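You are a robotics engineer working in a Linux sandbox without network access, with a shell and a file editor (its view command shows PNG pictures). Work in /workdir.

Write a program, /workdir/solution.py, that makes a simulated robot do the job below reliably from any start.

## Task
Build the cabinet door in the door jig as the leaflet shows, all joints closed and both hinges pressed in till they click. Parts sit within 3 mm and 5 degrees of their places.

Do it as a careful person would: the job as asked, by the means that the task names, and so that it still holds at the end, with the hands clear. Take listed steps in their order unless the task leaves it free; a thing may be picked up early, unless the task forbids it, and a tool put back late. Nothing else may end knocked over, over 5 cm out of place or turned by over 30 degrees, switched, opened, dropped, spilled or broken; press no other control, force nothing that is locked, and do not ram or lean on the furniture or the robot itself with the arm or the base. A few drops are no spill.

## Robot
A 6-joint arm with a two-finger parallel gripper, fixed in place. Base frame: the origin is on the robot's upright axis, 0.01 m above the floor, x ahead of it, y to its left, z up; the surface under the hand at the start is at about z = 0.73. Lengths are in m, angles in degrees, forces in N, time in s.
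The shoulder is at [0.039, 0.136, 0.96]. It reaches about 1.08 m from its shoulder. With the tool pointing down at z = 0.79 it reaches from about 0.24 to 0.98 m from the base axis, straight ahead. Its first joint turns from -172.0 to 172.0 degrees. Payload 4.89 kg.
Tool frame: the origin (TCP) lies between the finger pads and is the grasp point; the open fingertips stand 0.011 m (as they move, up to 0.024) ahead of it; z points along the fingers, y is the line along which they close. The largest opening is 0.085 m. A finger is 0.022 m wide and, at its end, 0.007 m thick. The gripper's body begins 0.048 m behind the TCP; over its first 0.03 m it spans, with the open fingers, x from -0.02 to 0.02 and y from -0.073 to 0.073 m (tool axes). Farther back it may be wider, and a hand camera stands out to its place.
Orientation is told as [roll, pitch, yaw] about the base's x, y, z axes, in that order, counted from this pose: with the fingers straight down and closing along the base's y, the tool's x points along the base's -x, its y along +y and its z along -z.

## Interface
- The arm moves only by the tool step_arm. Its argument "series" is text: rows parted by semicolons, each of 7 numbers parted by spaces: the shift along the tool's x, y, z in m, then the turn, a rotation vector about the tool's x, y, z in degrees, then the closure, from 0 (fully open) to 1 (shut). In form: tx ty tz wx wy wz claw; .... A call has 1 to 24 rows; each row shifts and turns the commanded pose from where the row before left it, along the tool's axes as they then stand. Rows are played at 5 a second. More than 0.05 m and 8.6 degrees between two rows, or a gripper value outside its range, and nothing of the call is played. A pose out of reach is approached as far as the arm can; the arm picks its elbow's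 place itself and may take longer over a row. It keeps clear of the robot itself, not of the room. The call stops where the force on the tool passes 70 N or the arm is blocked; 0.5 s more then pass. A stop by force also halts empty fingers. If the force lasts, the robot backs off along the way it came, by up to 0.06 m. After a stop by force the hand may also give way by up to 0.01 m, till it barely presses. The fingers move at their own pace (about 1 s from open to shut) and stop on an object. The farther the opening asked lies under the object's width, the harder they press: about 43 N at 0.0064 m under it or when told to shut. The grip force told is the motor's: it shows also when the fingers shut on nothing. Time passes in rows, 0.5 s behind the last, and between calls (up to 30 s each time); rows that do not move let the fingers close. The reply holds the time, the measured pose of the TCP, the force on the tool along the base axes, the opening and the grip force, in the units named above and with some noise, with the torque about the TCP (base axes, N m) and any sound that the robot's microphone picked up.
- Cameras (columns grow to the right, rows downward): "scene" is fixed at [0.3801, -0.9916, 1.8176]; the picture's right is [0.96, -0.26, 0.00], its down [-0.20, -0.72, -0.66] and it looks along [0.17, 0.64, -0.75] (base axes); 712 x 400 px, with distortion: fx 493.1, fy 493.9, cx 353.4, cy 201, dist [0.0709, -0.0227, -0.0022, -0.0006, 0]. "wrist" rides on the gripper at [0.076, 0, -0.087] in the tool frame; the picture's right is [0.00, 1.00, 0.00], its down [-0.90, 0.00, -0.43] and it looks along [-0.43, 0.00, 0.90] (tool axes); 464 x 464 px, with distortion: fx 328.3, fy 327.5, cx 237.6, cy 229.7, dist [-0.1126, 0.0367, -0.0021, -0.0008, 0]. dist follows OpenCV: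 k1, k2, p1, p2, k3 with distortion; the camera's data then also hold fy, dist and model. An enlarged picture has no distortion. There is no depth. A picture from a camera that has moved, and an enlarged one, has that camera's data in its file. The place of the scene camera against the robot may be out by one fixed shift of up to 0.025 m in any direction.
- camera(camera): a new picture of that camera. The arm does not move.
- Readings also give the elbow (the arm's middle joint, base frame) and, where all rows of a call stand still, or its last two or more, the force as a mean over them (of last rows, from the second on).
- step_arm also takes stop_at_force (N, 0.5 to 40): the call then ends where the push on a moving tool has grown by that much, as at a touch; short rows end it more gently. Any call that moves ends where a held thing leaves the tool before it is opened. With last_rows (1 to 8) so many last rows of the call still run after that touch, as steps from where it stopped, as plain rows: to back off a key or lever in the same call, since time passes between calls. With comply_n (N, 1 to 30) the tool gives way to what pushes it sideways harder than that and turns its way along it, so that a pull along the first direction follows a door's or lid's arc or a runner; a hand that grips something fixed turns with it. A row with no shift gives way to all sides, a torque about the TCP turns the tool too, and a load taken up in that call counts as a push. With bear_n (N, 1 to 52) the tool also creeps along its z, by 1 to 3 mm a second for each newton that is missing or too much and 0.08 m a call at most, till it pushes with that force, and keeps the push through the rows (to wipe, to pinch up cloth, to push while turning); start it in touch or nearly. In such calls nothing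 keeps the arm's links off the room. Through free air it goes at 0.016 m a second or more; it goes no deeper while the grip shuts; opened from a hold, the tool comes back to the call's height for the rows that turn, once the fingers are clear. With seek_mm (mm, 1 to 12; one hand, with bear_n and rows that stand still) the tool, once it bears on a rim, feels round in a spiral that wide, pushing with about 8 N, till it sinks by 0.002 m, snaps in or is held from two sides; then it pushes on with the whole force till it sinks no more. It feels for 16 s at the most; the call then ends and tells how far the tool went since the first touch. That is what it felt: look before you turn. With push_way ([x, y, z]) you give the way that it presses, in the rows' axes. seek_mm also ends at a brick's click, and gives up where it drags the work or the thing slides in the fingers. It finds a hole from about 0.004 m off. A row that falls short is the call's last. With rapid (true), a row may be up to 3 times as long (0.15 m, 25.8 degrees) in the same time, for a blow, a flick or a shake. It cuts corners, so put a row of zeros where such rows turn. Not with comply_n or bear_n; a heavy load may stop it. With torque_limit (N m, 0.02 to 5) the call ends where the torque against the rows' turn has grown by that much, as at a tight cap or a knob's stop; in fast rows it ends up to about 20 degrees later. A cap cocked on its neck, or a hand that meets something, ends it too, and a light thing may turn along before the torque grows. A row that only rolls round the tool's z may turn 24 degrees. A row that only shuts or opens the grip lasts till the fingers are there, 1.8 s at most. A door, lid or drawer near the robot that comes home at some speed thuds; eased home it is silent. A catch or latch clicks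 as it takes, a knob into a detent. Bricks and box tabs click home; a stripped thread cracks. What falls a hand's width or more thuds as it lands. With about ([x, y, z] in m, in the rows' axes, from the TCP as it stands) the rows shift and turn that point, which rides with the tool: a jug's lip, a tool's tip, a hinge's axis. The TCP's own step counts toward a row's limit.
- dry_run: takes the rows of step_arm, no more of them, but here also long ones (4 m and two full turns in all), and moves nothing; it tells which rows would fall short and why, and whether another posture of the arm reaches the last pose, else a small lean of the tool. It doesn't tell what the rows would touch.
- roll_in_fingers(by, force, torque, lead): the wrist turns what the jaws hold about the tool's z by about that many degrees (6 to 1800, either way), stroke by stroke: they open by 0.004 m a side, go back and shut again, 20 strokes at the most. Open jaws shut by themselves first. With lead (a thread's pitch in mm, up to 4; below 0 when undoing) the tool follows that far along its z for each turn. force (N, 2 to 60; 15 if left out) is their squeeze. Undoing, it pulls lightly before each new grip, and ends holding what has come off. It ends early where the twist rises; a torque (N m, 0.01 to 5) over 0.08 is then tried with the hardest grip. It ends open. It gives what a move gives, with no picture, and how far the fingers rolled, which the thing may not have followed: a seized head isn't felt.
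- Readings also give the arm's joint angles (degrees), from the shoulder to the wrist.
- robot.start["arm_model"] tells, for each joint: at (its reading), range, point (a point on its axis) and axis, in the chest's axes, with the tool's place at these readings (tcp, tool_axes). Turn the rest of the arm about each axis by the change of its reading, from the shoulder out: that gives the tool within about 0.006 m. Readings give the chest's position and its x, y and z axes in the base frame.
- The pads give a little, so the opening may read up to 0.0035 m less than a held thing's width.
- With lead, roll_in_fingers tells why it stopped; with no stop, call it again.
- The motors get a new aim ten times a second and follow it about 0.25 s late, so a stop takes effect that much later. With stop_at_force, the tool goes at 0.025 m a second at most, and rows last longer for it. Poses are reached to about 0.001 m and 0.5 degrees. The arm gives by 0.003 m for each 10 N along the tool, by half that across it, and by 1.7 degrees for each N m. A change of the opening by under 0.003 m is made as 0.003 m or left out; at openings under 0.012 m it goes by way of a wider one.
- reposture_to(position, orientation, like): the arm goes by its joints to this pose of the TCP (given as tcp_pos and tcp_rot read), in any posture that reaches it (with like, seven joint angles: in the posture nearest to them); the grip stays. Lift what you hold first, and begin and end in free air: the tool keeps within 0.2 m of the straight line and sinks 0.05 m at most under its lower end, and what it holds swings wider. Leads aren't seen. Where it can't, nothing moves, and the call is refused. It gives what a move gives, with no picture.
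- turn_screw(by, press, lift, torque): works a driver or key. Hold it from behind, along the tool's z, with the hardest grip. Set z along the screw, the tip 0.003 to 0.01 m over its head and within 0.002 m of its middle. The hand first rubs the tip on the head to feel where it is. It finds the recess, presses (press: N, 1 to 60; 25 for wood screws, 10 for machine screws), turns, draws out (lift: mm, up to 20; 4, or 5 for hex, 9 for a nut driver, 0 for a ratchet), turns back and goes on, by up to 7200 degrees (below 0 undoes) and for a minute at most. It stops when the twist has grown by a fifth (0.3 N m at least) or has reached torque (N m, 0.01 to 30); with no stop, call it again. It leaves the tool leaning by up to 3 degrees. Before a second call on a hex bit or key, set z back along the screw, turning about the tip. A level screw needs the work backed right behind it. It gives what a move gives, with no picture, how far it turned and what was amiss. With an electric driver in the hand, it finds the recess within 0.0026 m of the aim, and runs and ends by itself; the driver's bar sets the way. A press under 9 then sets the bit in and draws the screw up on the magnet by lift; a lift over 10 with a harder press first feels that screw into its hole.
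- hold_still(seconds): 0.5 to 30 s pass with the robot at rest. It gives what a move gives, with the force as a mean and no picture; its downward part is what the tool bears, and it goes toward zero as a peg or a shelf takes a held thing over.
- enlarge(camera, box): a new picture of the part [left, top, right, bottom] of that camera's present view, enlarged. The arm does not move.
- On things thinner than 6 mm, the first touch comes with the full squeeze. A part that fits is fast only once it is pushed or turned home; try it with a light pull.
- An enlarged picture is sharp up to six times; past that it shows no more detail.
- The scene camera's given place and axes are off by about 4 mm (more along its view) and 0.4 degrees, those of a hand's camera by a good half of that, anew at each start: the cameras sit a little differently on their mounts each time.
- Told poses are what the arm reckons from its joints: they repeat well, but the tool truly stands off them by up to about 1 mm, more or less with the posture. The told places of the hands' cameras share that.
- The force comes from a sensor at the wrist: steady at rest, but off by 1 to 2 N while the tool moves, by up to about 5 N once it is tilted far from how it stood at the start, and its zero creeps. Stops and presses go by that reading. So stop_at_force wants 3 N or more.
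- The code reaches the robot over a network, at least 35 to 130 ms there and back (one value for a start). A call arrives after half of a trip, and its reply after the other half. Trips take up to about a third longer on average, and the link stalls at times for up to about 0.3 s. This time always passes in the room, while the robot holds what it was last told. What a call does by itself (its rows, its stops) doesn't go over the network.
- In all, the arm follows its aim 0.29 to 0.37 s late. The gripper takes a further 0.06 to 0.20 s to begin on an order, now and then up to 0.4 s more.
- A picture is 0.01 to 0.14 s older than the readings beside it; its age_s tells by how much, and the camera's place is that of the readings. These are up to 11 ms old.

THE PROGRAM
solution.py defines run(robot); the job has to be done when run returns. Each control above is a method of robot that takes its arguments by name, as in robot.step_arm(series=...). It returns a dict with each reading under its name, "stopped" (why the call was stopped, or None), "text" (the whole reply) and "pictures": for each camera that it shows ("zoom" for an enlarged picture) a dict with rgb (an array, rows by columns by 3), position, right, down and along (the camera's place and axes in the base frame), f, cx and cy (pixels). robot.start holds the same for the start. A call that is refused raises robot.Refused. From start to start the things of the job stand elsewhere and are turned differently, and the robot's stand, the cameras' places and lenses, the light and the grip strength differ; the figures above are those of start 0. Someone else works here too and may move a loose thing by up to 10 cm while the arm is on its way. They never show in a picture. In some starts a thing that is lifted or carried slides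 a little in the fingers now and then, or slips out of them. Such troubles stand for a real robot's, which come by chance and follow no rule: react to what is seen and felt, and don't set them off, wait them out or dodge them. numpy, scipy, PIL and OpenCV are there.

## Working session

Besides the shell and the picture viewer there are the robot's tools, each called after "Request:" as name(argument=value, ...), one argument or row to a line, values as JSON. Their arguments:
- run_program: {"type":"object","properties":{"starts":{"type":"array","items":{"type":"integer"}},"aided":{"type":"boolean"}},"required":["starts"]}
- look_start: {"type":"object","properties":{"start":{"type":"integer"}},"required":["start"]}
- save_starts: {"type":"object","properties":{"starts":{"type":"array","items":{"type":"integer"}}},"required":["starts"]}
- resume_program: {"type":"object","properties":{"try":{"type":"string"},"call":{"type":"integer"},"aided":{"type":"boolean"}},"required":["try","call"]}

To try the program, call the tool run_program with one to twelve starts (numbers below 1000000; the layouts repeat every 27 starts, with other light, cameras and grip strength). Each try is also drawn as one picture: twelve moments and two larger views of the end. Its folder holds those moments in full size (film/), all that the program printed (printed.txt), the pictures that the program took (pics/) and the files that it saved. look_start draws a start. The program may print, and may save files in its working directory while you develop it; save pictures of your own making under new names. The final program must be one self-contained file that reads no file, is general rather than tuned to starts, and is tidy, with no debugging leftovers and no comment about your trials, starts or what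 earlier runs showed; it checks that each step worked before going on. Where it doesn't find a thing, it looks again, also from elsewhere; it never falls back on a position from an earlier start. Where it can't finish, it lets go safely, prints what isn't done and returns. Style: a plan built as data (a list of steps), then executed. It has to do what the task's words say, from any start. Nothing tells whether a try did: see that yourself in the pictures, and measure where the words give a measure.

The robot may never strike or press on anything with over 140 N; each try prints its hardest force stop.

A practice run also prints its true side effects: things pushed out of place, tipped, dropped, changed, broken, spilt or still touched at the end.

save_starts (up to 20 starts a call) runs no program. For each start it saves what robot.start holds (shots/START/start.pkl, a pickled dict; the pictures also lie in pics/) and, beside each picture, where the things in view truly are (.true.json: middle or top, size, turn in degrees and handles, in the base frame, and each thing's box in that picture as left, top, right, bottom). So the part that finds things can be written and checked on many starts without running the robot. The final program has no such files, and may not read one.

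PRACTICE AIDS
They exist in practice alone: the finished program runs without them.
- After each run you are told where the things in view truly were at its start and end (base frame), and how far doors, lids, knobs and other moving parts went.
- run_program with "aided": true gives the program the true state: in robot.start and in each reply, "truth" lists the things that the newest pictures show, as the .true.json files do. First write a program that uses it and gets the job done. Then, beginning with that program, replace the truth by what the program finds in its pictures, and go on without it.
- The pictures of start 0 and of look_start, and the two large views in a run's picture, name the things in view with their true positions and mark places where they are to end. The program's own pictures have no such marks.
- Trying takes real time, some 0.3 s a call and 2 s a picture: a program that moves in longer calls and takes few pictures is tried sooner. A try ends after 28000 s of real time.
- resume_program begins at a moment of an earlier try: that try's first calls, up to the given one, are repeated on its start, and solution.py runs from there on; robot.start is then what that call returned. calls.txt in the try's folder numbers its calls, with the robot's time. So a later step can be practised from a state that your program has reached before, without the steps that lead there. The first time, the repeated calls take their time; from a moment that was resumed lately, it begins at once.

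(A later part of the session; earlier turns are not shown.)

```bash
cd /workdir && cat src/a_math.py src/b_shapes.py src/c_parts.py
```

```text
"""Builds the cabinet door of the leaflet upright in the door jig.

Things are found by fitting their edges to pictures of the hand camera. The door's frame has its
origin on the jig's floor, X along the jig (to the right as seen from the hinge side), Y away from
the hinge side and Z up; each part's own frame lies as it does in the finished door.
"""
import functools
import itertools
from collections import namedtuple

import cv2
import numpy as np
from scipy.spatial import ConvexHull
from scipy.spatial.transform import Rotation

MM = 0.001
X, Y, Z = np.eye(3)


class Setback(Exception):
    """A step did not work out, but it may be tried again."""


class GiveUp(Exception):
    """The job cannot be finished."""


# ---------------------------------------------------------------- poses

def pose(rotation=None, place=(0, 0, 0)):
    T = np.eye(4)
    if rotation is not None:
        T[:3, :3] = rotation
    T[:3, 3] = place
    return T


def shift(x=0.0, y=0.0, z=0.0):
    return pose(place=(x, y, z))


def turn(axis, degrees):
    return pose(cv2.Rodrigues(np.radians(degrees) * np.asarray(axis, float))[0])


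def twist(six):
    """The pose for a shift and a rotation vector (radians)."""
    return pose(cv2.Rodrigues(np.array(six[3:], float))[0], six[:3])


def untwist(T):
    return np.r_[T[:3, 3], Rotation.from_matrix(T[:3, :3]).as_rotvec()]


def inv(T):
    return pose(T[:3, :3].T, -T[:3, :3].T @ T[:3, 3])


def apply(T, points):
    return np.asarray(points) @ T[:3, :3].T + T[:3, 3]


def moved(T, vector):
    """T shifted by a vector of the outer frame."""
    return pose(T[:3, :3], T[:3, 3] + vector)


def apart(A, B):
    """Distance (m) and angle (degrees) between two poses."""
    cosine = (np.trace(A[:3, :3].T @ B[:3, :3]) - 1) / 2
    return np.linalg.norm(A[:3, 3] - B[:3, 3]), np.degrees(np.arccos(np.clip(cosine, -1, 1)))


def between(A, B, share):
    return A @ twist(share * untwist(inv(A) @ B))


def line(A, B, step, step_degrees=7.0):
    """Poses from A (left out) to B, at most a step apart."""
    distance, angle = apart(A, B)
    count = max(1, int(np.ceil(max(distance / step, angle / step_degrees) - 1e-6)))
    return [between(A, B, (i + 1) / count) for i in range(count)]


def unit(vector):
    return vector / np.linalg.norm(vector, axis=-1, keepdims=True)


def evenly(items, count):
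    return items[np.linspace(0, len(items) - 1, count).astype(int)]


def heading(vector):
    return np.degrees(np.arctan2(vector[1], vector[0]))


def tool_down(yaw=0.0, pitch=0.0):
    """The tool pointing down, pitched toward its camera's side and then yawed."""
    return turn(Z, yaw) @ turn(Y, pitch + 180)


# ---------------------------------------------------------------- shapes

class Solid:
    """A convex piece, given by its corners in mm."""

    def __init__(self, corners):
        self.corners = np.asarray(corners, float) * MM
        self.hull = ConvexHull(self.corners)
        self.planes = np.unique(self.hull.equations.round(7), axis=0)
        low, high = self.corners.min(0), self.corners.max(0)
        self.middle, self.half = (low + high) / 2, (high - low) / 2

    def edges(self):
        """(end, end, normal, normal) of each edge."""
        hull = self.hull
        for i, neighbours in enumerate(hull.neighbors):
            for k, j in enumerate(neighbours):
                n1, n2 = hull.equations[i, :3], hull.equations[j, :3]
                if i < j and n1 @ n2 < 0.9999:
                    a, b = self.corners[np.delete(hull.simplices[i], k)]
                    yield a, b, n1, n2

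    def holds(self, points):
        return (points @ self.planes[:, :3].T + self.planes[:, 3]).max(1) < 1e-6


def block(x, y, z):
    """A box over three ranges in mm; a single number is a width about zero."""
    spans = [(-s / 2, s / 2) if np.isscalar(s) else s for s in (x, y, z)]
    return Solid(list(itertools.product(*spans)))


def layers(*rectangles):
    """A solid through rectangles, each (x range, y range, z) as for block."""
    corners = []
    for x, y, z in rectangles:
        spans = [(-s / 2, s / 2) if np.isscalar(s) else s for s in (x, y)]
        corners += itertools.product(*spans, [z])
    return Solid(corners)


def ring(x, y, z, diameter, sides=24):
    """Points of a circle about an axis along Y."""
    angles = np.arange(sides) * 2 * np.pi / sides
    return [(x + diameter / 2 * np.cos(a), y, z + diameter / 2 * np.sin(a)) for a in angles]


class Shape:
    """A rigid thing made of solids, with outlines (polygon, normal) drawn on its faces.

    It keeps points along all edges, each with the edge's direction and the normals of its two faces,
    and points spread over its skin. Twins are the half turns that leave it looking the same.
    """

    def __init__(self, name, colour, solids, outlines=(), twins=(), spacing=4.0):
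        self.name, self.colour, self.solids = name, colour, solids
        self.twins = [np.eye(4)] + [turn(axis, 180) for axis in twins]
        self.corners = np.vstack([s.corners for s in solids])
        self.middle = (self.corners.min(0) + self.corners.max(0)) / 2
        self.radius = np.linalg.norm(self.corners - self.middle, axis=1).max()
        self.planes = np.vstack([s.planes for s in solids])
        self.first_planes = np.cumsum([0] + [len(s.planes) for s in solids[:-1]])
        edges, skin = [], []
        for solid in solids:
            others = [s for s in solids if s is not solid]
            edges.append(self._edge_points(solid, others, spacing))
            skin.append(self._skin_points(solid, others, 2 * spacing))
        for polygon, normal in outlines:
            ends = np.asarray(polygon, float) * MM
            edges += [self._along(a, b, np.r_[normal, normal, np.zeros(6)], spacing)
                      for a, b in zip(ends, np.roll(ends, 1, 0))]
        self.points, self.tangents, *rest = np.hsplit(np.vstack(edges), 6)
        self.normals, self.across = np.array(rest[:2]), np.array(rest[2:])
        bend = (self.normals[0] * self.normals[1]).sum(1)
        self.sharp = (bend > 0.99999) | (bend < 0.9)
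        self.lengthwise = np.abs(self.tangents[:, np.ptp(self.corners, axis=0).argmax()]) > 0.9
        self.skin, self.skin_normals = np.hsplit(np.vstack(skin), 2)

    def hides(self, eye, points):
        """Which points lie behind the shape, as seen from the eye."""
        at_eye = self.planes[:, :3] @ eye + self.planes[:, 3] + 0.15 * MM
        rate = (points - eye) @ self.planes[:, :3].T + 1e-12
        crossing = -at_eye / rate
        enter = np.maximum.reduceat(np.where(rate < 0, crossing, 0), self.first_planes, axis=1)
        leave = np.minimum.reduceat(np.where(rate > 0, crossing, 1), self.first_planes, axis=1)
        return (np.maximum(enter, 0) < np.minimum(leave, 1)).any(1)

    @staticmethod
    def _along(a, b, extra, spacing):
        length = np.linalg.norm(b - a) / MM
        count = max(1, round(length / spacing), min(4, int(length - spacing + 2.6)))
        points = a + np.outer((np.arange(count) + 0.5) / count, b - a)
        return np.c_[points, np.tile(np.r_[unit(b - a), extra], (count, 1))]

    def _edge_points(self, solid, others, spacing):
        """The solid's edge points, less seams against others, each with the ways across its two faces."""
        rows = np.vstack([self._along(a, b, np.r_[n1, n2], spacing) for a, b, n1, n2 in solid.edges()])
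        points, _, n1, n2 = np.hsplit(rows, 4)
        keep = np.ones(len(rows), bool)
        for own, other in ((n1, n2), (n2, n1)):
            inward = unit((own * other).sum(1, keepdims=True) * own - other)
            for neighbour in others:
                keep &= ~neighbour.holds(points - 0.2 * MM * inward - 0.02 * MM * own)
                keep &= ~neighbour.holds(points + 0.2 * MM * inward + 0.02 * MM * own)
            room = -(points @ solid.planes[:, :3].T + solid.planes[:, 3])
            rate = inward @ solid.planes[:, :3].T
            width = np.where(rate > 1e-4, room / np.maximum(rate, 1e-4), 1).min(1, keepdims=True)
            rows = np.c_[rows, inward * width]
        return rows[keep]

    @staticmethod
    def _skin_points(solid, others, spacing):
        triangles = solid.corners[solid.hull.simplices]
        areas = np.linalg.norm(np.cross(triangles[:, 1] - triangles[:, 0], triangles[:, 2] - triangles[:, 0]), axis=1) / 2
        dice = np.random.default_rng(0)
        chosen = dice.choice(len(areas), int(areas.sum() / (spacing * MM) ** 2) + 1, p=areas / areas.sum())
        points = (dice.dirichlet([1.5] * 3, len(chosen))[..., None] * triangles[chosen]).sum(1)
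        normals = solid.hull.equations[chosen, :3]
        keep = np.ones(len(points), bool)
        for neighbour in others:
            keep &= ~neighbour.holds(points + 0.1 * MM * normals)
        return np.c_[points, normals][keep]


# ---------------------------------------------------------------- the kit (mm)

PALE, YELLOW, GREEN, GREY = range(4)


def rectangle(x, y, z):
    return [(x[0], y[0], z), (x[1], y[0], z), (x[1], y[1], z), (x[0], y[1], z)]


def jig_shape():
    solids = [block(440, 90, (-12, 0))]
    for end in (1, -1):
        foot, top = end * np.array([195.8, 213.8]), end * np.array([198.8, 210.8])
        solids.append(layers((foot, 55.8, 0), (foot, 55.8, 25), (top, 55.8, 28)))
        for side in (1, -1):
            run, foot, top = (end * 85, end * 195), side * np.array([9.9, 27.9]), side * np.array([12.9, 24.9])
            solids.append(layers((run, foot, 0), (run, foot, 25), (run, top, 28)))
    return Shape("door jig", YELLOW, solids, [(LABEL, Z)], spacing=6)


def stile_shape(name, groove_side, cups=()):
    """Two walls and, between them, the back, the groove's floor from mortise to mortise and the ends."""
    core = [(390, (-25, 1))] + [(np.multiply(x, end), z) for end in (1, -1)
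                                for x, z in (((11.5, 153.5), (1, 16)), ((186.5, 195), (1, 25)))]
    solids = [block(390, (3.55, 9.5), 50), block(390, (-9.5, -3.55), 50)]
    solids += [block(x, 7.1, np.multiply(z, groove_side)) for x, z in core]
    outlines = []
    for x in cups:
        outlines += [(ring(x, -9.5, 2.5, 35.4), -Y)] + [(ring(x + d, -9.5, -3.5, 8.8, 10), -Y) for d in (-24, 24)]
    return Shape(name, PALE, solids, outlines, [] if cups else [Z])


def rail_shape(name, width, grooves):
    tenon = width - 18
    core = (-width / 2 if grooves == 1 else -tenon / 2, tenon / 2)
    solids = [block(width, (3.55, 9.5), 144), block(width, (-9.5, -3.55), 144), block(core, 19, 144),
              layers((tenon - 3, 3.6, -94), (tenon, 6.35, -91.5), (tenon, 6.35, 91.5), (tenon - 3, 3.6, 94))]
    return Shape(name, PALE, solids, twins=[X] if grooves == 1 else [X, Y, Z], spacing=3.5)


def hinge_shape():
    rim = ((12.9, 18.7), (29.6, 3), (30.9, 0.5), (30.9, -11), (29.9, -13), (27.9, -14))
    flange = [(side * x, y, z) for side in (1, -1) for y in (-1.7, 0) for x, z in rim]
    arm = [(side * x, y, z) for side in (1, -1) for y in (-62.6, -11.7)
           for x, z in ((7.5, 1.5), (8.75, 2.7), (8.75, 14.2), (7.5, 15.4))]
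    cup = ring(0, 0, 0, 34.6) + ring(0, 8.8, 0, 34.6) + ring(0, 11.3, 0, 30.6)
    dowels = [ring(x, 0, -6, 7.6, 15) + ring(x, 8, -6, 7.6, 15) + ring(x, 10, -6, 5.2, 15) for x in (-24, 24)]
    solids = [Solid(corners) for corners in (arm, flange, cup, *dowels)] + [block(12.5, (-12.5, -1.7), (0.2, 11.2))]
    return Shape("cup hinge", GREY, solids, spacing=2.5)


CUPS = (-105, 105)
LABEL = rectangle((-65, 65), (-42, -26), 0)
JIG = jig_shape()
PLAIN_STILE = stile_shape("plain stile", 1)
HINGE_STILE = stile_shape("hinge stile", -1, cups=CUPS)
END_RAIL = rail_shape("end rail", 50, grooves=1)
CENTER_RAIL = rail_shape("center rail", 40, grooves=2)
SLAT = Shape("slat", GREEN, [layers((136, 3, -19.75), (139, 6, -17.25), (139, 6, 17.25), (136, 3, 19.75))],
             twins=[X, Y, Z], spacing=3.5)
HINGE = hinge_shape()
RAIL_BLOCK = Shape("rail block", YELLOW, [block(90, 220, 32)], twins=[Z], spacing=6)
SLAT_BLOCK = Shape("slat block", YELLOW, [block(90, 300, 22)], twins=[Z], spacing=6)
RACK_SLOTS = [shift(0, (36 * i - 126) * MM, 18.75 * MM) for i in range(8)]
SLAT_ROW = Shape("row of slats", GREEN, [Solid(apply(slot, SLAT.corners) / MM) for slot in RACK_SLOTS],
                 twins=[Z], spacing=6)
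LEAFLET = Shape("leaflet", GREY, [block(420, 326, 3)], spacing=12)


def laid(shape, rotation, lift=0.0):
    """The pose with this rotation in which the shape's lowest point is at the height lift."""
    return shift(z=lift - apply(rotation, shape.corners)[:, 2].min()) @ rotation


def on_face(normal):
    """A rotation that turns this outward normal down."""
    return pose(Rotation.align_vectors([-Z], [normal])[0].as_matrix())


@functools.lru_cache(maxsize=None)
def resting_poses(shape):
    """The ways in which the shape can lie on a level top."""
    if shape is LEAFLET:
        return [laid(shape, turn(X, 54))]
    if shape is SLAT_ROW:
        return resting_poses(SLAT_BLOCK)
    if shape is HINGE:
        planes = ConvexHull(shape.corners).equations[:, :3]
        rough = [(0, -0.28, -0.96), Y, (0, -0.05, 1), (0.68, -0.1, 0.72), (-0.68, -0.1, 0.72)]
        faces = [planes[(planes @ normal).argmax()] for normal in rough]
    else:
        faces = {END_RAIL: [Y, X, -X], CENTER_RAIL: [Y, X], SLAT: [-Z, Y], PLAIN_STILE: [-Z, Y, Z],
                 HINGE_STILE: [Y, -Y, -Z, Z]}.get(shape, [-Z])
    return [laid(shape, on_face(normal)) for normal in faces]


@functools.lru_cache(maxsize=None)
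def lying_poses(shape):
    """The resting poses, and those lying on other things or leaning on low ones."""
    poses = resting_poses(shape) + [shift(z=11 * MM) @ T for T in resting_poses(shape)]
    if shape is not HINGE:
        slopes = np.degrees(np.arcsin(np.array([16, 33, 52, 73]) * MM / (2 * shape.radius)))
        poses += [slanted(shape, 0, 0, lift) for lift in (19, 30, 39)] + [slanted(shape, 0, roll, 0) for roll in (18, 36, 60)]
        poses += [slanted(shape, slope, 0, 0) for slope in slopes] + [slanted(shape, 1.5 * slope, 0, 12) for slope in slopes[:2]]
    return poses


def slanted(shape, slope, roll, lift):
    """A board lying on its face, rolled about its length, with one end raised and all lifted (mm)."""
    long, across = (Z, X) if shape in (END_RAIL, CENTER_RAIL) else (X, Z)
    return laid(shape, on_face(Y) @ turn(across, slope) @ turn(long, roll), lift * MM)


@functools.lru_cache(maxsize=None)
def fallen_poses(shape):
    """Further poses in which a part may come to rest after a fall."""
    if shape is HINGE:
        return [laid(shape, turn(axis, tilt) @ T, lift * MM) for T in resting_poses(shape)
                for axis, tilt, lift in [(X, 0, 20), (X, 0, 31), (X, 0, 39), *itertools.product((X, Y), (20, -20), [0])]]
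    slopes = np.degrees(np.arcsin(np.array([0, 14, 28, 42, 60, 85, 110]) * MM / (2 * shape.radius)))
    rolls = range(-180, 180, 30) if shape is HINGE_STILE else range(-90, 90, 30 if shape is PLAIN_STILE else 18)
    return [slanted(shape, slope, roll, lift) for roll in rolls for lift, count in ((0, 7), (12, 3), (22, 2)) for slope in slopes[:count]]


KIT = {JIG: 1, PLAIN_STILE: 1, HINGE_STILE: 1, END_RAIL: 2, CENTER_RAIL: 1, HINGE: 2,
       SLAT: 8, SLAT_BLOCK: 1, RAIL_BLOCK: 1, LEAFLET: 1}

# A part goes into its seat along a way, over a stroke (mm) from its first touch at the joints (mm, by the
# seats that receive it). The hand may let go of it where no more than the coast (mm) is left.
Seat = namedtuple("Seat", "name shape pose way stroke coast joints")


def seats():
    yield Seat("jig", JIG, np.eye(4), -Z, 0, 0, {})
    yield Seat("plain stile", PLAIN_STILE, shift(z=0.025), -Z, 28, 0, {"jig": (0, 0, 28)})
    for name, shape, x in (("center rail", CENTER_RAIL, 0), ("left rail", END_RAIL, -170), ("right rail", END_RAIL, 170)):
        yield Seat(name, shape, shift(x * MM, 0, 0.122) @ turn(Z, 180 * (x > 0)), -Z, 22, 0, {"plain stile": (x, 0, 50)})
    for bay, side in (("left", -1), ("right", 1)):
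        joints = {f"{bay} rail": (side * 152, 0, 216), "center rail": (side * 13, 0, 216)}
        for i, foot in enumerate(41 + 39.5 * np.arange(4)):
            yield Seat(f"{bay} slat {i + 1}", SLAT, shift(side * 0.0825, 0, (foot + 19.75) * MM), -Z, 216 - foot, 182 - foot, joints)
    tenons = {"left rail": (-170, 0, 216), "center rail": (0, 0, 216), "right rail": (170, 0, 216)}
    yield Seat("hinge stile", HINGE_STILE, shift(z=0.219), -Z, 22, 17, tenons)
    for name, x in zip(("left hinge", "right hinge"), CUPS):
        yield Seat(name, HINGE, shift(x * MM, -0.0095, 0.2215), Y, 11.3, 0, {"hinge stile": (x, -9.5, 221.5)})


SEATS = {seat.name: seat for seat in seats()}

# Where a stile that lies on the wrong side is set down to be gripped anew: leaning in the jig's mouth,
# or on the rails with its cups to the back.
DETOURS = {PLAIN_STILE: [SEATS["plain stile"]._replace(pose=shift(0, y * MM, z * MM) @ turn(X, -lean), stroke=11)
                         for lean, y, z in ((19, 7.0, 45.7), (23, 8.0, 44.9), (27, 8.9, 44.0))],
           HINGE_STILE: [SEATS["hinge stile"]._replace(pose=SEATS["hinge stile"].pose @ turn(Z, 180))]}
```

```bash
cd /workdir && cat src/d_arm.py src/e_eye.py
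```

```text
# ---------------------------------------------------------------- the arm

OPEN = 0.0851
CAMERA = shift(0.0754, 0.0003, -0.0862) @ turn(Y, -25.5) @ turn(Z, 90)


def finger_reach(gap):
    """How far the fingertips stand ahead of the TCP at this opening."""
    return min(0.0243, np.sqrt(0.0571 ** 2 - (gap / 2 - 0.005) ** 2) - 0.032)


@functools.lru_cache(maxsize=None)
def hand_solids(gap_mm):
    """The hand in the tool frame: two pads, then the rest of the fingers, the body and the camera."""
    half, tip = gap_mm / 2, finger_reach(gap_mm * MM) / MM
    finger = [(22, (half, half + 7.5), (tip - 37.5, tip)),
              (15, (half + 7, half + 13.5), (tip - 41, tip - 6)),
              (28, (half + 1, half + 18), (tip - 58, tip - 38)),
              (28, (half + 15, half + 32), (tip - 62, tip - 44)),
              (39, (half * 0.5, half * 0.55 + 51), (tip - 80, tip - 56))]
    solids = [block(x, np.sort(np.multiply(y, side)), z) for x, y, z in finger for side in (1, -1)]
    return solids + [block(39, 130 + gap_mm * 0.2, (-95, -48)), block(75, 75, (-196, -99)),
                     block((-53, -30), 36, (-123, -83)), block((38, 72), 10, (-127, -102)),
                     block((66, 98), 25, (-115, -82))]


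class Kinematics:
    """Joint angles (degrees) against tool poses, elbow up and wrist not flipped."""

    def __init__(self, start):
        model = start["arm_model"]
        point, axis = np.array(model["point"]), np.array(model["axis"])
        sideways = axis[1]

        def length(a, b):
            return np.linalg.norm(np.cross(point[b] - point[a], sideways))

        self.shoulder = point[0] + start["chest position"]
        self.upper, self.fore = length(1, 3), length(3, 4)
        self.wrist = (point[5] - point[6]) @ axis[5]
        self.offset = (point[6] - point[0]) @ sideways
        self.hand = (model["tcp"] - point[5]) @ axis[6]
        self.low, self.high = np.delete(np.array(model["range"]), 2, 0).T + [[4], [-4]]
        self.low[2], self.high[2] = 14, 150
        self.low[3] = 15
        self.low[5], self.high[5] = self.low[5] - 2, self.high[5] + 2
        self.low[4], self.high[4] = 22, 158

    def angles(self, T, slack=0):
        """The joint angles for a tool pose, or None where it is out of easy reach."""
        w = T[:3, 3] - self.hand * T[:3, 2] - self.shoulder
        span = np.hypot(w[0], w[1])
        if span < 0.22:
            return None
        base = heading(w) - np.degrees(np.arcsin(self.offset / span))
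        M = turn(Z, -base)[:3, :3] @ T[:3, :3] * [-1, 1, -1]
        lean, swing, roll = np.arctan2(M[0, 2], M[2, 2]), -np.arcsin(np.clip(M[1, 2], -1, 1)), np.arctan2(M[1, 0], M[1, 1])
        out = np.sqrt(span ** 2 - self.offset ** 2) - self.wrist * np.cos(lean)
        up = w[2] + self.wrist * np.sin(lean)
        cosine = (out ** 2 + up ** 2 - self.upper ** 2 - self.fore ** 2) / (2 * self.upper * self.fore)
        if abs(cosine) > 1:
            return None
        elbow = np.arccos(cosine)
        lift = np.arctan2(out, up) - np.arctan2(self.fore * np.sin(elbow), self.upper + self.fore * cosine)
        q = np.r_[base, np.degrees([lift, elbow, lift + elbow - lean, np.pi / 2 - swing, -roll])]
        return q if np.all(q >= self.low - slack) and np.all(q <= self.high + slack) else None

    def frames(self, q):
        """The frames of the shoulder, the elbow, the first and the last wrist joint, and the tool."""
        shoulder = moved(turn(Z, q[0]) @ turn(Y, q[1]), self.shoulder)
        elbow = shoulder @ shift(z=self.upper) @ turn(Y, q[2])
        first = elbow @ shift(z=self.fore) @ turn(Y, -q[3])
        last = first @ shift(self.wrist, self.offset) @ turn(X, 90 - q[4])
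        return shoulder, elbow, first, last, last @ shift(z=-self.hand) @ tool_down(-q[5])

    def tool(self, q):
        return self.frames(q)[-1]

    def balls(self, q):
        """Middles and radii of balls that cover the arm's links."""
        _, elbow, first, last, _ = self.frames(q)
        middles = [apply(elbow, [(0, y, 0) for y in (0, 0.07, 0.14)]),
                   apply(elbow, [(0, 0.007, z) for z in np.linspace(0.06, self.fore, 8)]),
                   apply(first, [(0, -0.015, 0), (0, 0.07, 0), (-0.015, self.offset, 0), (0.05, self.offset, 0)]),
                   apply(last, [(0, 0, 0.015), (0, 0, -0.04)])]
        return np.vstack(middles), np.r_[[0.07] * 3, [0.052] * 14]


class Arm:
    """Plays tool poses as rows and keeps track of the commanded pose."""

    def __init__(self, robot):
        self.robot = robot
        self.kinematics = Kinematics(robot.start)
        self.reading = robot.start
        self.aim = self.at
        self.opening = self.gap
        self.heard = ""

    @property
    def at(self):
        rotation = Rotation.from_euler("xyz", self.reading["tcp_rot"], degrees=True).as_matrix()
        return pose(rotation * [-1, 1, -1], self.reading["tcp_pos"])

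    @property
    def gap(self):
        return self.reading["finger_gap"]

    @property
    def force(self):
        return np.array(self.reading["ft_force"])

    @property
    def torque(self):
        return np.array(self.reading["wrist_torque"])

    @property
    def angles(self):
        return np.delete(self.reading["joint angles"], 2)

    def play(self, poses, rest=0, **options):
        """Go through the poses, one a row, then rest for some rows. True if nothing stopped the arm."""
        poses = list(poses) + [poses[-1]] * rest
        closure = np.clip(1 - self.opening / OPEN, 0, 1)
        for first in range(0, len(poses), 24):
            rows, way = [], [self.aim]
            for T in poses[first:first + 24]:
                step = untwist(inv(way[-1]) @ T)
                move, spin = step[:3].round(4), np.degrees(step[3:]).round(1)
                rows.append(" ".join(f"{v:.4f}" for v in (*move, *spin, closure)))
                way.append(way[-1] @ twist(np.r_[move, np.radians(spin)]))
            self.reading = self.robot.step_arm(series="; ".join(rows), **options)
            self.heard += self.reading["text"]
            self.aim = way[-1]
            halted = bool(self.reading["stopped"]) or "out of reach" in self.reading["text"]
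            if halted:
                self.aim = self._nearest(way)
            distance, angle = apart(self.aim, self.at)
            slack = np.linalg.norm(self.force) / 10 + (0 if rest > 1 and first + 24 >= len(poses) else 0.5)
            if distance > (0.9 + 4 * slack) * MM or angle > 0.6 + 1.5 * slack:
                self.aim = self.at
            if halted:
                return False
        return True

    def _nearest(self, way):
        here = self.at
        fine = [way[0]] + [T for a, b in zip(way, way[1:]) for T in line(a, b, 0.3 * MM, 0.2)]
        return min(fine, key=lambda T: np.dot(apart(T, here), (1, MM)))

    def go(self, T, step=0.04, rest=0, **options):
        return self.play(line(self.aim, T, step), rest, **options)

    def feed(self, way, legs, force):
        """Go along a way by legs of (length, step) in mm. False if the push grew by the force before the end."""
        counts = [(length, round(length / step)) for length, step in legs]
        gone = np.cumsum([length / count for length, count in counts for _ in range(count)])
        return self.play([moved(self.aim, way * length * MM) for length in gone], stop_at_force=force)

    def wait(self, rows=2):
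        self.play([self.aim] * rows)

    def set_opening(self, gap):
        self.opening = gap
        self.wait(2)

    def settle(self, T, points, way, tolerance):
        """Bring these points of the tool frame where pose T puts them, most exactly across a way.

        The arm drops very small changes of its aim, so each try comes in from a step aside on all axes.
        """
        correction = np.zeros(6)
        for attempt in range(7):
            aim = T @ twist(correction)
            aside = moved(pose(turn(np.ones(3), 1.2)[:3, :3] @ aim[:3, :3], aim[:3, 3]), np.array([-2.5, 2.5, 3]) * MM)
            self.play(line(self.aim, aside, 0.02) + [aside, aim], rest=3)
            miss = np.linalg.norm((apply(self.at, points) - apply(T, points)) * (1 - 0.7 * np.abs(way)), axis=1).max()
            if miss < tolerance * (1 + attempt / 5):
                return
            correction += 0.5 * untwist(inv(self.at) @ T)


# ---------------------------------------------------------------- seeing

class Thing:
    """A shape at a pose: in the base frame, or in the tool frame while it is held."""

    def __init__(self, shape, place, held=False):
        self.shape, self.pose, self.held = shape, place, held
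        self.seat = None
        self.groove_seen = 0.0

    @property
    def middle(self):
        return apply(self.pose, self.shape.middle)

    @property
    def corners(self):
        return apply(self.pose, self.shape.corners)

    def place(self, tool):
        """Its pose in the base frame while the tool has this pose."""
        return tool @ self.pose if self.held else self.pose


def sample(image, pixels):
    """The image at these (column, row) places; they come as a table of two dimensions."""
    return cv2.remap(image, pixels.astype(np.float32), None, cv2.INTER_LINEAR, borderMode=cv2.BORDER_REPLICATE)


def ramp(values, start, end):
    return np.clip((values - start) / (end - start), 0, 1)


def spread(millimetres, degrees):
    """Six standard deviations of a pose; each argument is one number or one for each axis."""
    return np.r_[np.broadcast_to(millimetres, 3) * MM, np.radians(np.broadcast_to(degrees, 3))]


def camera_pose(picture):
    axes = np.c_[picture["right"], picture["down"], picture["along"]]
    return pose(Rotation.from_matrix(axes).as_matrix(), picture["position"])


class View:
    """An undistorted picture. Views of one stand were taken by one camera without moving."""

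    def __init__(self, picture, stand, told, tool):
        self.rgb, self.f, self.stand = picture["rgb"], picture["f"], stand
        self.centre = np.array([picture["cx"], picture["cy"]]) - 0.5
        self.told, self.tool = told, tool
        self.clear = self.tones = self.colours = None

    def beside(self, bodies):
        """How far each pixel lies from these convex bodies, given by corners in the camera's frame."""
        free = np.ones(self.rgb.shape[:2], np.uint8)
        for corners in bodies:
            pixels = self.project(np.maximum(corners, [-np.inf, -np.inf, 0.01]))
            cv2.fillConvexPoly(free, cv2.convexHull(pixels.astype(np.int32)), 0)
        return cv2.distanceTransform(free, cv2.DIST_L2, 3)

    def mask(self, covered, margin):
        """Leave out these pixels, a margin about them and the picture's border."""
        self.clear = np.pad(cv2.distanceTransform(np.uint8(~covered), cv2.DIST_L2, 3)[3:-3, 3:-3] > margin, 3)

    def develop(self, bench):
        """Work out tones for edges and the share of each colour, against the bench's colour."""
        rgb = self.rgb.astype(np.float32)
        red, green, blue = cv2.split(np.log((cv2.GaussianBlur(rgb, (0, 0), 0.9) + 8) / np.float32(bench + 8)))
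        light = cv2.GaussianBlur(rgb.mean(2), (0, 0), 0.6) / np.float32(bench.mean())
        cool, leafy = blue - red, green - (red + blue) / 2
        lit = ramp(light, 0.1, 0.7)
        self.tones = cv2.merge([light, 1.5 * cool * lit, 3 * leafy * lit])
        plain = ramp(leafy, 0.04, 0.015)
        self.colours = cv2.merge([ramp(cool, 0.07, 0.13) * ramp(cool, 0.31, 0.25) * plain * lit,
                                  ramp(cool, 0.13, 0.08) * ramp(light, 0.98, 1.18) * plain,
                                  ramp(leafy, 0.03, 0.065) * ramp(light, 0.1, 0.3),
                                  ramp(cool, 0.18, 0.26) * plain * lit])
        self.clear[3:-3, 3:-3] |= cv2.dilate(self.colours[3:-3, 3:-3, GREEN], np.ones((25, 1), np.uint8)) > 0.8

    def project(self, points):
        return self.f * points[..., :2] / np.maximum(points[..., 2:], 1e-3) + self.centre

    def shows(self, pixels):
        rows, columns = np.clip(pixels[:, ::-1].round(), 0, np.subtract(self.clear.shape, 1)).astype(int).T
        return self.clear[rows, columns]


class HandView(View):
    """A view of the hand camera, less the fingers."""

    def __init__(self, picture, stand, gap):
        told = camera_pose(picture)
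        super().__init__(picture, stand, told, told @ inv(CAMERA))
        hand = [apply(inv(CAMERA), solid.corners) for solid in hand_solids(round(gap / MM))]
        dark = cv2.blur(self.rgb.max(2), (3, 3)) < 66
        self.mask((self.beside(hand[:8]) == 0) | (dark & (self.beside(hand[:11]) < self.f * 0.05)), 3 + self.f * 0.008)


class SideView(View):
    """A view of the fixed camera, less the arm and the hand."""

    def __init__(self, picture, stand, gap, camera, tool, balls):
        super().__init__(picture, stand, camera, tool)
        back, disc = inv(camera), np.array(ring(0, 0, 0, 2))[:, [0, 2, 1]]
        robot = [apply(back @ tool, solid.corners) for solid in hand_solids(round(gap / MM))]
        robot += [apply(back, middle) + radius * disc for middle, radius in zip(*balls)]
        self.mask(self.beside(robot) == 0, 2 + self.f * 0.002)


class Eye:
    """Fits things to views. It also learns how the camera truly sits on its mount."""

    def __init__(self):
        self.mount = np.eye(4)

    def camera(self, view):
        return view.told @ self.mount if isinstance(view, HandView) else view.told

    def relative(self, view, thing):
        """The thing's pose in the camera's frame."""
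        return inv(self.camera(view)) @ thing.place(view.tool)

    def unhidden(self, view, thing, points, scene):
        """Which of the thing's points are in the picture and behind nothing of the scene."""
        camera = self.camera(view)
        eye, points = camera[:3, 3], apply(thing.place(view.tool), points)
        local = apply(inv(camera), points)
        seen = view.shows(view.project(local)) & (local[:, 2] > 0.03)
        rays = unit(points - eye)
        for other in scene:
            T = other.place(view.tool)
            toward = apply(T, other.shape.middle) - eye
            near = seen & ((rays @ toward) ** 2 > toward @ toward - other.shape.radius ** 2)
            if near.any():
                back = inv(T)
                seen[near] = ~other.shape.hides(apply(back, eye), apply(back, points[near]))
        return seen

    def visible_edges(self, view, thing, scene):
        """Indices of the edge points that the view shows, and which of them lie close beside another edge."""
        shape, T = thing.shape, self.relative(view, thing)
        rays = inv(T)[:3, 3] - shape.points
        facing = (shape.normals * rays).sum(2) > 0
        outline = facing[0] != facing[1]
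        sideways = unit(np.cross(rays, shape.tangents))
        widths = np.abs((shape.across * sideways).sum(2)) * view.f / np.linalg.norm(rays, axis=1)
        crowded = (facing & (widths > 0.7) & (widths < 2.5)).any(0)
        level = np.abs((unit(rays) * shape.tangents).sum(1)) < 0.95
        chosen = np.flatnonzero((outline | (facing[0] & shape.sharp)) & level)
        chosen = chosen[self.unhidden(view, thing, shape.points[chosen], {thing, *scene})]
        return chosen, crowded[chosen]

    @staticmethod
    def match(view, shape, T, chosen, reach):
        """Search across the edges, reach metres to each side, for the picture's own edges.

        Returns the points in the camera's frame, the search directions, the offsets found and the
        reach in pixels, and the contrast found.
        """
        local = apply(T, shape.points[chosen])
        pixels = view.project(local)
        along = unit(view.project(local + 1e-4 * shape.tangents[chosen] @ T[:3, :3].T) - pixels)
        normal = along[:, ::-1] * [1, -1]
        window = np.clip(reach * view.f / np.median(local[:, 2]), 1.5, 45)
        steps = np.arange(-int(window) - 3, int(window) + 4)
        lines = pixels[:, None] + steps[:, None] * normal[:, None]
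        profile = sum(sample(view.tones, lines + side * along[:, None]) for side in (-1.3, 0, 1.3)) / 3
        slope = np.linalg.norm(profile[:, 2:] - profile[:, :-2], axis=2)
        before, here, after = slope[:, :-2], slope[:, 1:-1], slope[:, 2:]
        offsets = steps[2:-2] + np.clip((after - before) / np.maximum(2 * (2 * here - before - after), 1e-6), -0.5, 0.5)
        contrast = here / (profile[:, 2:-2, 0] + 0.25)
        merit = np.sqrt(np.minimum(contrast, 0.3)) * np.exp(-0.7 * (offsets / window) ** 2)
        halo = here < 0.35 * cv2.dilate(slope, np.ones((1, 7), np.uint8))[:, 1:-1]
        merit *= (here >= before) & (here > after) & ~halo & (np.abs(offsets) <= window)
        if shape.colour == GREEN:
            merit *= cv2.dilate(sample(view.colours, lines)[..., GREEN], np.ones((1, 5), np.uint8))[:, 2:-2] > 0.4
        best = np.arange(len(merit)), merit.argmax(1)
        return local, normal, offsets[best], window, contrast[best] * (merit[best] > 0)

    def fit(self, things, views, scene, reaches, leeway=None, learn_mount=False, sway=spread(0.25, 0.04)):
        """Move the things till their edges lie on those in the views, searching by reaches (mm) in turn.

        Each thing may be off by its leeway and each stand of a camera by the sway (see spread).
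        Returns how each stand is off, in its camera's frame.
        """
        leeway = leeway or {}
        stands = sorted({view.stand for view in views})
        deviations = np.r_[np.ravel([leeway.get(thing, spread(10, 6)) for thing in things]),
                           np.tile(sway, len(stands)),
                           spread((2.5, 2.5, 6), 0.3) if learn_mount else spread(1e-4, 1e-5)]
        gone = np.zeros((len(deviations) // 6, 6))
        for round_, reach in enumerate(reaches):
            if round_ % 3 == 0:
                pairs = [(i, view, *self.visible_edges(view, thing, [*scene, *things]))
                         for i, thing in enumerate(things) for view in views]
            matrix, pull = np.diag(deviations ** -2), -gone.ravel() / deviations ** 2
            for i, view, chosen, crowded in pairs:
                if len(chosen) < 4:
                    continue
                thing, k = things[i], len(things) + stands.index(view.stand)
                T = self.relative(view, thing) if thing.held else twist(-gone[k]) @ self.relative(view, thing)
                local, normal, offsets, window, contrast = self.match(view, thing.shape, T, chosen, reach * MM)
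                scale = view.f / local[:, 2]
                rate = np.c_[normal, -(normal * local[:, :2]).sum(1) / local[:, 2]] * scale[:, None]
                own = rate @ T[:3, :3]
                by_camera = -np.c_[rate, np.cross(local, rate)]
                jacobian = np.c_[own, np.cross(thing.shape.points[chosen], own), by_camera * (not thing.held), by_camera]
                weights = ramp(contrast, 0.015, 0.08) / (1 + (offsets / (0.4 * window)) ** 2) ** 1.5
                variance = 0.3 ** 2 + crowded + (0.15 * MM * scale) ** 2 + (0.1 * window) ** 2
                kind = thing.shape.lengthwise[chosen].astype(int)
                weights /= variance * np.maximum(np.bincount(kind, weights) / 30, 1)[kind]
                columns = (6 * np.array([i, k, len(gone) - 1])[:, None] + np.arange(6)).ravel()
                matrix[np.ix_(columns, columns)] += jacobian.T @ (jacobian * weights[:, None])
                pull[columns] += jacobian.T @ (weights * offsets)
            change = np.linalg.solve(matrix, pull).reshape(-1, 6)
            gone += change
            for thing, step in zip(things, change):
                thing.pose = thing.pose @ twist(step)
            if learn_mount:
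                self.mount = self.mount @ twist(change[-1])
        return {stand: twist(off) for stand, off in zip(stands, gone[len(things):])}

    def support(self, thing, views, scene):
        """From 0 to 1: how well the thing's lengthwise edges, and its others, lie on edges in the views."""
        hits, shown = np.zeros((2, len(thing.shape.points)))
        for view in views:
            chosen, _ = self.visible_edges(view, thing, scene)
            if len(chosen):
                *_, offsets, window, contrast = self.match(view, thing.shape, self.relative(view, thing), chosen, 0.9 * MM)
                hits[chosen] += ramp(contrast, 0.02, 0.07) * ramp(np.abs(offsets) / window, 1, 0.5)
                shown[chosen] += 1
        kinds = thing.shape.lengthwise, ~thing.shape.lengthwise
        return np.sqrt(np.prod([(hits[kind].sum() + 2) / (shown[kind].sum() + 5) for kind in kinds]))

    def joint_support(self, thing, views, scene):
        """The support, counting both cameras alike."""
        return np.mean([self.support(thing, [view for view in views if isinstance(view, kind)], scene)
                        for kind in (HandView, SideView)])

    def grooved(self, rail, side, views, scene):
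        """From -1 to 1: whether the views show a groove along this side of an end rail. Nil if they hide the side."""
        across = np.arange(-6, 6.1, 0.5)
        grid = np.array([[(side * 25, y, z) for y in across] for z in range(-60, 61, 2)]) * MM
        verdicts, weights = [0], [1]
        for view in views:
            T = self.relative(view, rail)
            eye = inv(T)[:3, 3] - grid.mean((0, 1))
            width = side * unit(eye[:2])[0] * np.ptp(across) * MM * view.f / np.linalg.norm(eye)
            seen = self.unhidden(view, rail, grid.mean(1), set(scene) - {rail})
            if width > 6 and seen.sum() > 10:
                profile = np.median(np.log(sample(view.tones, view.project(apply(T, grid[seen])))[..., 0] + 0.05), axis=0)
                steps = np.std(profile - np.polyval(np.polyfit(across, profile, 3), across))
                verdicts.append(np.clip(np.log(steps / 0.02 + 1e-6), -1, 1))
                weights.append(width - 5)
        return np.average(verdicts, weights=weights)

    def groove_true(self, rail, views, scene):
        """Above zero where the views show an end rail's groove on the side where it is taken to be."""
        return self.grooved(rail, 1, views, scene) - self.grooved(rail, -1, views, scene)

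    def likeness(self, thing, views, scene):
        """From 0 to 1: how well edges and colour in the views bear the thing out."""
        shape, shares = thing.shape, [np.zeros(2)]
        for view in views:
            T = self.relative(view, thing)
            points = shape.skin[(unit(inv(T)[:3, 3] - shape.skin) * shape.skin_normals).sum(1) > 0.45]
            points = points[self.unhidden(view, thing, points, {thing, *scene})]
            if len(points):
                shares.append(sample(view.colours, view.project(apply(T, points))[None])[0, :, shape.colour])
        enough = 0.3 if shape.colour == GREY else 0.6
        return self.support(thing, views, scene) * ramp(np.concatenate(shares).mean(), 0.05, enough)
```

```bash
cd /workdir && cat src/f_find.py src/g_room.py
```

```text
class Evidence:
    """Edges and colours of several views, gathered in level layers over a patch of the bench."""

    CELL, LAYER, DIRECTIONS = 2.5 * MM, 6 * MM, 12

    def __init__(self, eye, views, low, high, level, depth=13):
        self.low, self.level, self.taken = np.asarray(low, float), level, []
        self.size = np.ceil((np.asarray(high) - low) / self.CELL).astype(int)
        self.layers = np.array([self._layer(eye, views, level + i * self.LAYER) for i in range(depth)])

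    def _layer(self, eye, views, height):
        total = np.zeros((self.size[1], self.size[0], 7), np.float32)
        for view in views:
            T = inv(eye.camera(view)) @ shift(*self.low, height)
            lens = np.array([[view.f, 0, view.centre[0]], [0, view.f, view.centre[1]], [0, 0, 1]])
            mapping = lens @ (T[:3, [0, 1, 3]] * [self.CELL, self.CELL, 1])
            tones, colours, clear = (cv2.warpPerspective(image, mapping, tuple(self.size), flags=cv2.INTER_LINEAR | cv2.WARP_INVERSE_MAP)
                                     for image in (view.tones, view.colours, view.clear.astype(np.float32)))
            dx, dy = cv2.Sobel(tones, -1, 1, 0, scale=0.25), cv2.Sobel(tones, -1, 0, 1, scale=0.25)
            ones = np.ones((1, 3), np.float32)
            cosine, sine = cv2.transform(dx * dx - dy * dy, ones), cv2.transform(2 * dx * dy, ones)
            strength = cv2.magnitude(cosine, sine) + 0.09 ** 2
            clear = cv2.erode(clear, None)
            total += cv2.merge([cosine / strength, sine / strength, colours, np.ones_like(clear)]) * clear[..., None]
        cosine, sine, *colours, _ = cv2.split(total / (total[..., 6:] + 0.3))
        angles = 2 * np.pi * np.arange(self.DIRECTIONS, dtype=np.float32) / self.DIRECTIONS
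        edges = [cosine * np.cos(a) + sine * np.sin(a) for a in angles]
        edges = [(edge + cv2.dilate(edge, None)) / 2 for edge in edges]
        return (np.clip(edges + colours, 0, 1) * 255).astype(np.uint8)

    def erase(self, thing):
        """Take out the edges and the colour that a found thing accounts for; others may still lie under it."""
        self.taken.append((thing.shape.solids, thing.pose))
        mask = np.zeros(self.layers.shape[2:], np.uint8)
        for solid in thing.shape.solids:
            cells = (apply(thing.pose, solid.corners)[:, :2] - self.low) / self.CELL
            cv2.fillConvexPoly(mask, cv2.convexHull(cells.round().astype(np.int32)), 1)
        covered = cv2.dilate(mask, None) > 0
        if thing.shape is not JIG:
            self.layers[:, :self.DIRECTIONS, covered] = 55
        self.layers[:, self.DIRECTIONS + thing.shape.colour, covered] = 100

    def _pattern(self, shape, posture):
        """Edge points (as many lengthwise as crosswise), their directions and skin points, as seen from above."""
        eye = apply(inv(posture), 10 * Z)
        top = len(self.layers) - 0.5

        def in_sight(points, wanted):
            return np.flatnonzero(wanted & (apply(posture, points)[:, 2] < top * self.LAYER) & ~shape.hides(eye, points))

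        up = posture[2, :3]
        facing = shape.normals @ up > 0.05
        flat = np.abs(shape.tangents @ up) < 0.6
        plain = in_sight(shape.points, ((facing[0] != facing[1]) | (facing[0] & shape.sharp)) & flat)
        kinds = [plain[shape.lengthwise[plain] == kind] for kind in (True, False)]
        edges = np.concatenate([evenly(kind if len(kind) else plain, 32) for kind in kinds])
        skin = evenly(in_sight(shape.skin, shape.skin_normals @ up > 0.5), 24)
        tangents = shape.tangents[edges] @ posture[:3, :3].T
        return apply(posture, shape.points[edges]), heading(tangents.T) + 90, apply(posture, shape.skin[skin])

    def _mean(self, points, channel, cells):
        """For each cell, the mean evidence at these points about it."""
        _, channels, rows, columns = self.layers.shape
        x, y, layer = (points / [self.CELL, self.CELL, self.LAYER]).round().astype(int).T
        offsets = ((layer * channels + channel) * rows + y) * columns + x
        return self.layers.ravel().take(offsets[:, None] + cells, mode="clip").mean(0) / 255

    def guesses(self, shape, count, postures=None, yaws=(0, 360)):
        """The likeliest poses of the shape, well apart from each other."""
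        columns, colour = self.size[0], self.DIRECTIONS + shape.colour
        found = []
        for posture in postures or lying_poses(shape):
            edges, normals, skin = self._pattern(shape, posture)
            anchor = skin[np.linalg.norm(skin - skin.mean(0), axis=1).argmin()]
            coloured = (self.layers[round(anchor[2] / self.LAYER), colour] > 100).astype(np.uint8)
            cells = np.flatnonzero(cv2.dilate(coloured, None, iterations=12))
            cells = cells[(cells // columns + cells % columns) % 2 == 0]
            for yaw in np.arange(*yaws, min(7, np.degrees(2 * self.CELL / shape.radius))):
                T = turn(Z, yaw) @ shift(-anchor[0], -anchor[1])
                turned_edges, turned_skin = apply(T, edges), apply(T, skin)
                direction = ((normals + yaw) / 180 * self.DIRECTIONS).round().astype(int) % self.DIRECTIONS
                likely = cells[self._mean(turned_skin[::3], colour, cells) > 0.2]
                likely = likely[np.argsort(-self._mean(turned_edges[::4], direction[::4], likely))[:300]]
                scores = np.sqrt(self._mean(turned_edges[:32], direction[:32], likely) * self._mean(turned_skin, colour, likely)
                                 * self._mean(turned_edges[32:], direction[32:], likely))
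                for i in np.argsort(-scores)[:6]:
                    place = self.low + np.array([likely[i] % columns, likely[i] // columns]) * self.CELL
                    found.append((scores[i], shift(*place, self.level) @ T @ posture))
        kept, taken = [], boxes(*self.taken) if self.taken else None
        for _, T in sorted(found, key=lambda item: -item[0])[:2500]:
            rivals = [other for other in kept if np.linalg.norm(apply(T, shape.middle) - apply(other, shape.middle)) < 0.03]
            reached = shape is LEAFLET or np.linalg.norm(T[:2, 3]) < 1.15
            if reached and len(rivals) < 4 and all(mismatch(shape, T, other) > 10 * MM for other in rivals):
                if taken is None or box_gap(boxes((shape.solids[:3], T)), taken) > -overlap_allowed(shape) - 4 * MM:
                    kept.append(T)
            if len(kept) == count:
                break
        return kept


def overlap_allowed(shape):
    """How deep the boxes of a thing may seem to lie in those of others."""
    return (14 if shape in (HINGE, LEAFLET, SLAT, SLAT_BLOCK) else 4) * MM


def mismatch(shape, A, B):
    """How far the shape's corners lie apart between two poses, twins counting as the same."""
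    return min(np.linalg.norm(apply(A @ twin, shape.corners) - apply(B, shape.corners), axis=1).max()
               for twin in shape.twins)


# ---------------------------------------------------------------- keeping clear

Boxes = namedtuple("Boxes", "middles axes halves")


def boxes(*placed):
    """The boxes round the solids of each (solids, pose)."""
    rows = [(apply(T, solid.middle), T[:3, :3], solid.half) for solids, T in placed for solid in solids]
    return Boxes(*map(np.array, zip(*rows)))


def carried(group, T):
    return Boxes(apply(T, group.middles), T[:3, :3] @ group.axes, group.halves)


def boxes_of(thing, place=None):
    return boxes((thing.shape.solids, thing.pose if place is None else place))


@functools.lru_cache(maxsize=None)
def hand_boxes(gap_mm):
    return boxes((hand_solids(gap_mm), np.eye(4)))


def ball_gaps(middles, radii, group):
    """The distance from each ball to each box."""
    local = np.einsum("abi,bij->abj", middles[:, None] - group.middles, group.axes)
    return np.linalg.norm(np.maximum(np.abs(local) - group.halves, 0), axis=2) - radii[:, None]


def box_gap(first, second, enough=0.05):
    """The least distance between two groups of boxes, up to enough; below zero where they overlap."""
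    i, j = np.nonzero(ball_gaps(first.middles, np.linalg.norm(first.halves, axis=1), second) < enough)
    if not len(i):
        return enough
    A, B = first.axes[i].transpose(0, 2, 1), second.axes[j].transpose(0, 2, 1)
    axes = unit(np.concatenate([A, B, np.cross(A[:, :, None], B[:, None]).reshape(-1, 9, 3) + 1e-9], axis=1))
    gaps = np.abs(axes @ (first.middles[i] - second.middles[j])[..., None])
    gaps -= np.abs(axes @ first.axes[i]) @ first.halves[i, :, None] + np.abs(axes @ second.axes[j]) @ second.halves[j, :, None]
    return min(enough, gaps.max(1).min())


class Room:
    """Tells how far the robot, with what it holds, keeps from the bench and the things on it."""

    def __init__(self, kinematics, level, things):
        self.kinematics = kinematics
        self.things = boxes(*[(thing.shape.solids, thing.pose) for thing in things]) if things else None
        top = Boxes(np.array([[1.3, 0, level - 0.5]]), np.eye(3)[None], np.array([[1, 2, 0.5]]))
        self.all = Boxes(*map(np.concatenate, zip(top, self.things))) if things else top

    def clearance(self, tool, gap, load=None):
        """Below zero where the pose is out of reach or touches. The load is boxes in the tool frame."""
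        q = self.kinematics.angles(tool)
        if q is None:
            return -1.0
        middles, radii = self.kinematics.balls(q)
        hand = carried(hand_boxes(round(gap / MM)), tool)
        gaps = [ball_gaps(middles, radii, self.all).min() - 5 * MM, box_gap(hand, self.all),
                ball_gaps(middles[:10], radii[:10], hand).min()]
        if load is not None:
            load = carried(load, tool)
            gaps += [box_gap(load, self.all), ball_gaps(middles, radii, load).min()]
        return min(gaps)

    def passes(self, poses, gap, load, margin):
        return all(self.clearance(T, gap, load) >= margin for T in poses)

    def swing(self, A, B):
        """Poses from A to B with all joints turning evenly, or None."""
        start, end = self.kinematics.angles(A, slack=5), self.kinematics.angles(B)
        if start is None or end is None:
            return None
        fine = [self.kinematics.tool(q) for q in np.linspace(start, end, int(np.abs(end - start).max()) + 2)[1:-1]]
        poses = [A]
        for T, following in zip(fine, fine[1:] + [B]):
            distance, angle = apart(poses[-1], following)
            if distance > 0.042 or angle > 7:
                poses.append(T)
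        return poses[1:] + [B]

    def routes(self, start, goal, gap, load):
        """Free ways from start to goal, each as poses, the short ones first."""
        margin = np.clip(min(self.clearance(T, gap, load) for T in (start, goal)) - 2 * MM, 1 * MM, 0.025)

        def raised(T):
            inward = -unit(T[:3, 3] * [1, 1, 0])
            ways = [[T] + line(T, moved(T, up * Z + back * inward), 0.04)
                    for up, back in ((0.07, 0), (0.15, 0), (0.05, 0.1), (0.15, 0.12), (0.25, 0), (0.25, 0.08),
                                     (0.33, 0.05), (0.3, 0.2), (0.1, 0.22))]
            least = min(margin, self.clearance(T, gap, load))
            return [[T]] + [way for way in ways if self.passes(way[1:], gap, load, max(least, -0.01))]

        def stops(A, B):
            yield []
            dice = np.random.default_rng(0)
            ends = self.kinematics.angles(A, slack=5), self.kinematics.angles(B)
            for _ in range(8 if all(q is not None for q in ends) else 0):
                yield [self.kinematics.tool(np.mean(ends, 0) + dice.normal([0, -20, 10, 0, 0, 0], [20, 12, 15, 25, 10, 40]))]

        pairs = sorted(itertools.product(raised(start), raised(goal)), key=lambda pair: len(pair[0]) + len(pair[1]))
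        searches = [(out, home, stops(out[-1], home[-1])) for out, home in pairs]
        for _ in range(9):
            for out, home, choices in searches:
                corners = [out[-1], *next(choices, []), home[-1]]
                legs = [self.swing(a, b) for a, b in zip(corners, corners[1:])]
                if all(leg and self.passes(leg[::3] + leg[1::3] + leg[2::3], gap, load, margin) for leg in legs):
                    way = out + [T for leg in legs for T in leg] + home[-2::-1]
                    halves = [between(a, b, share) for a, b in zip(way, way[1:]) for share in (0.33, 0.67)]
                    if self.passes(halves[2:], gap, load, margin / 2):
                        yield way[1:]
```

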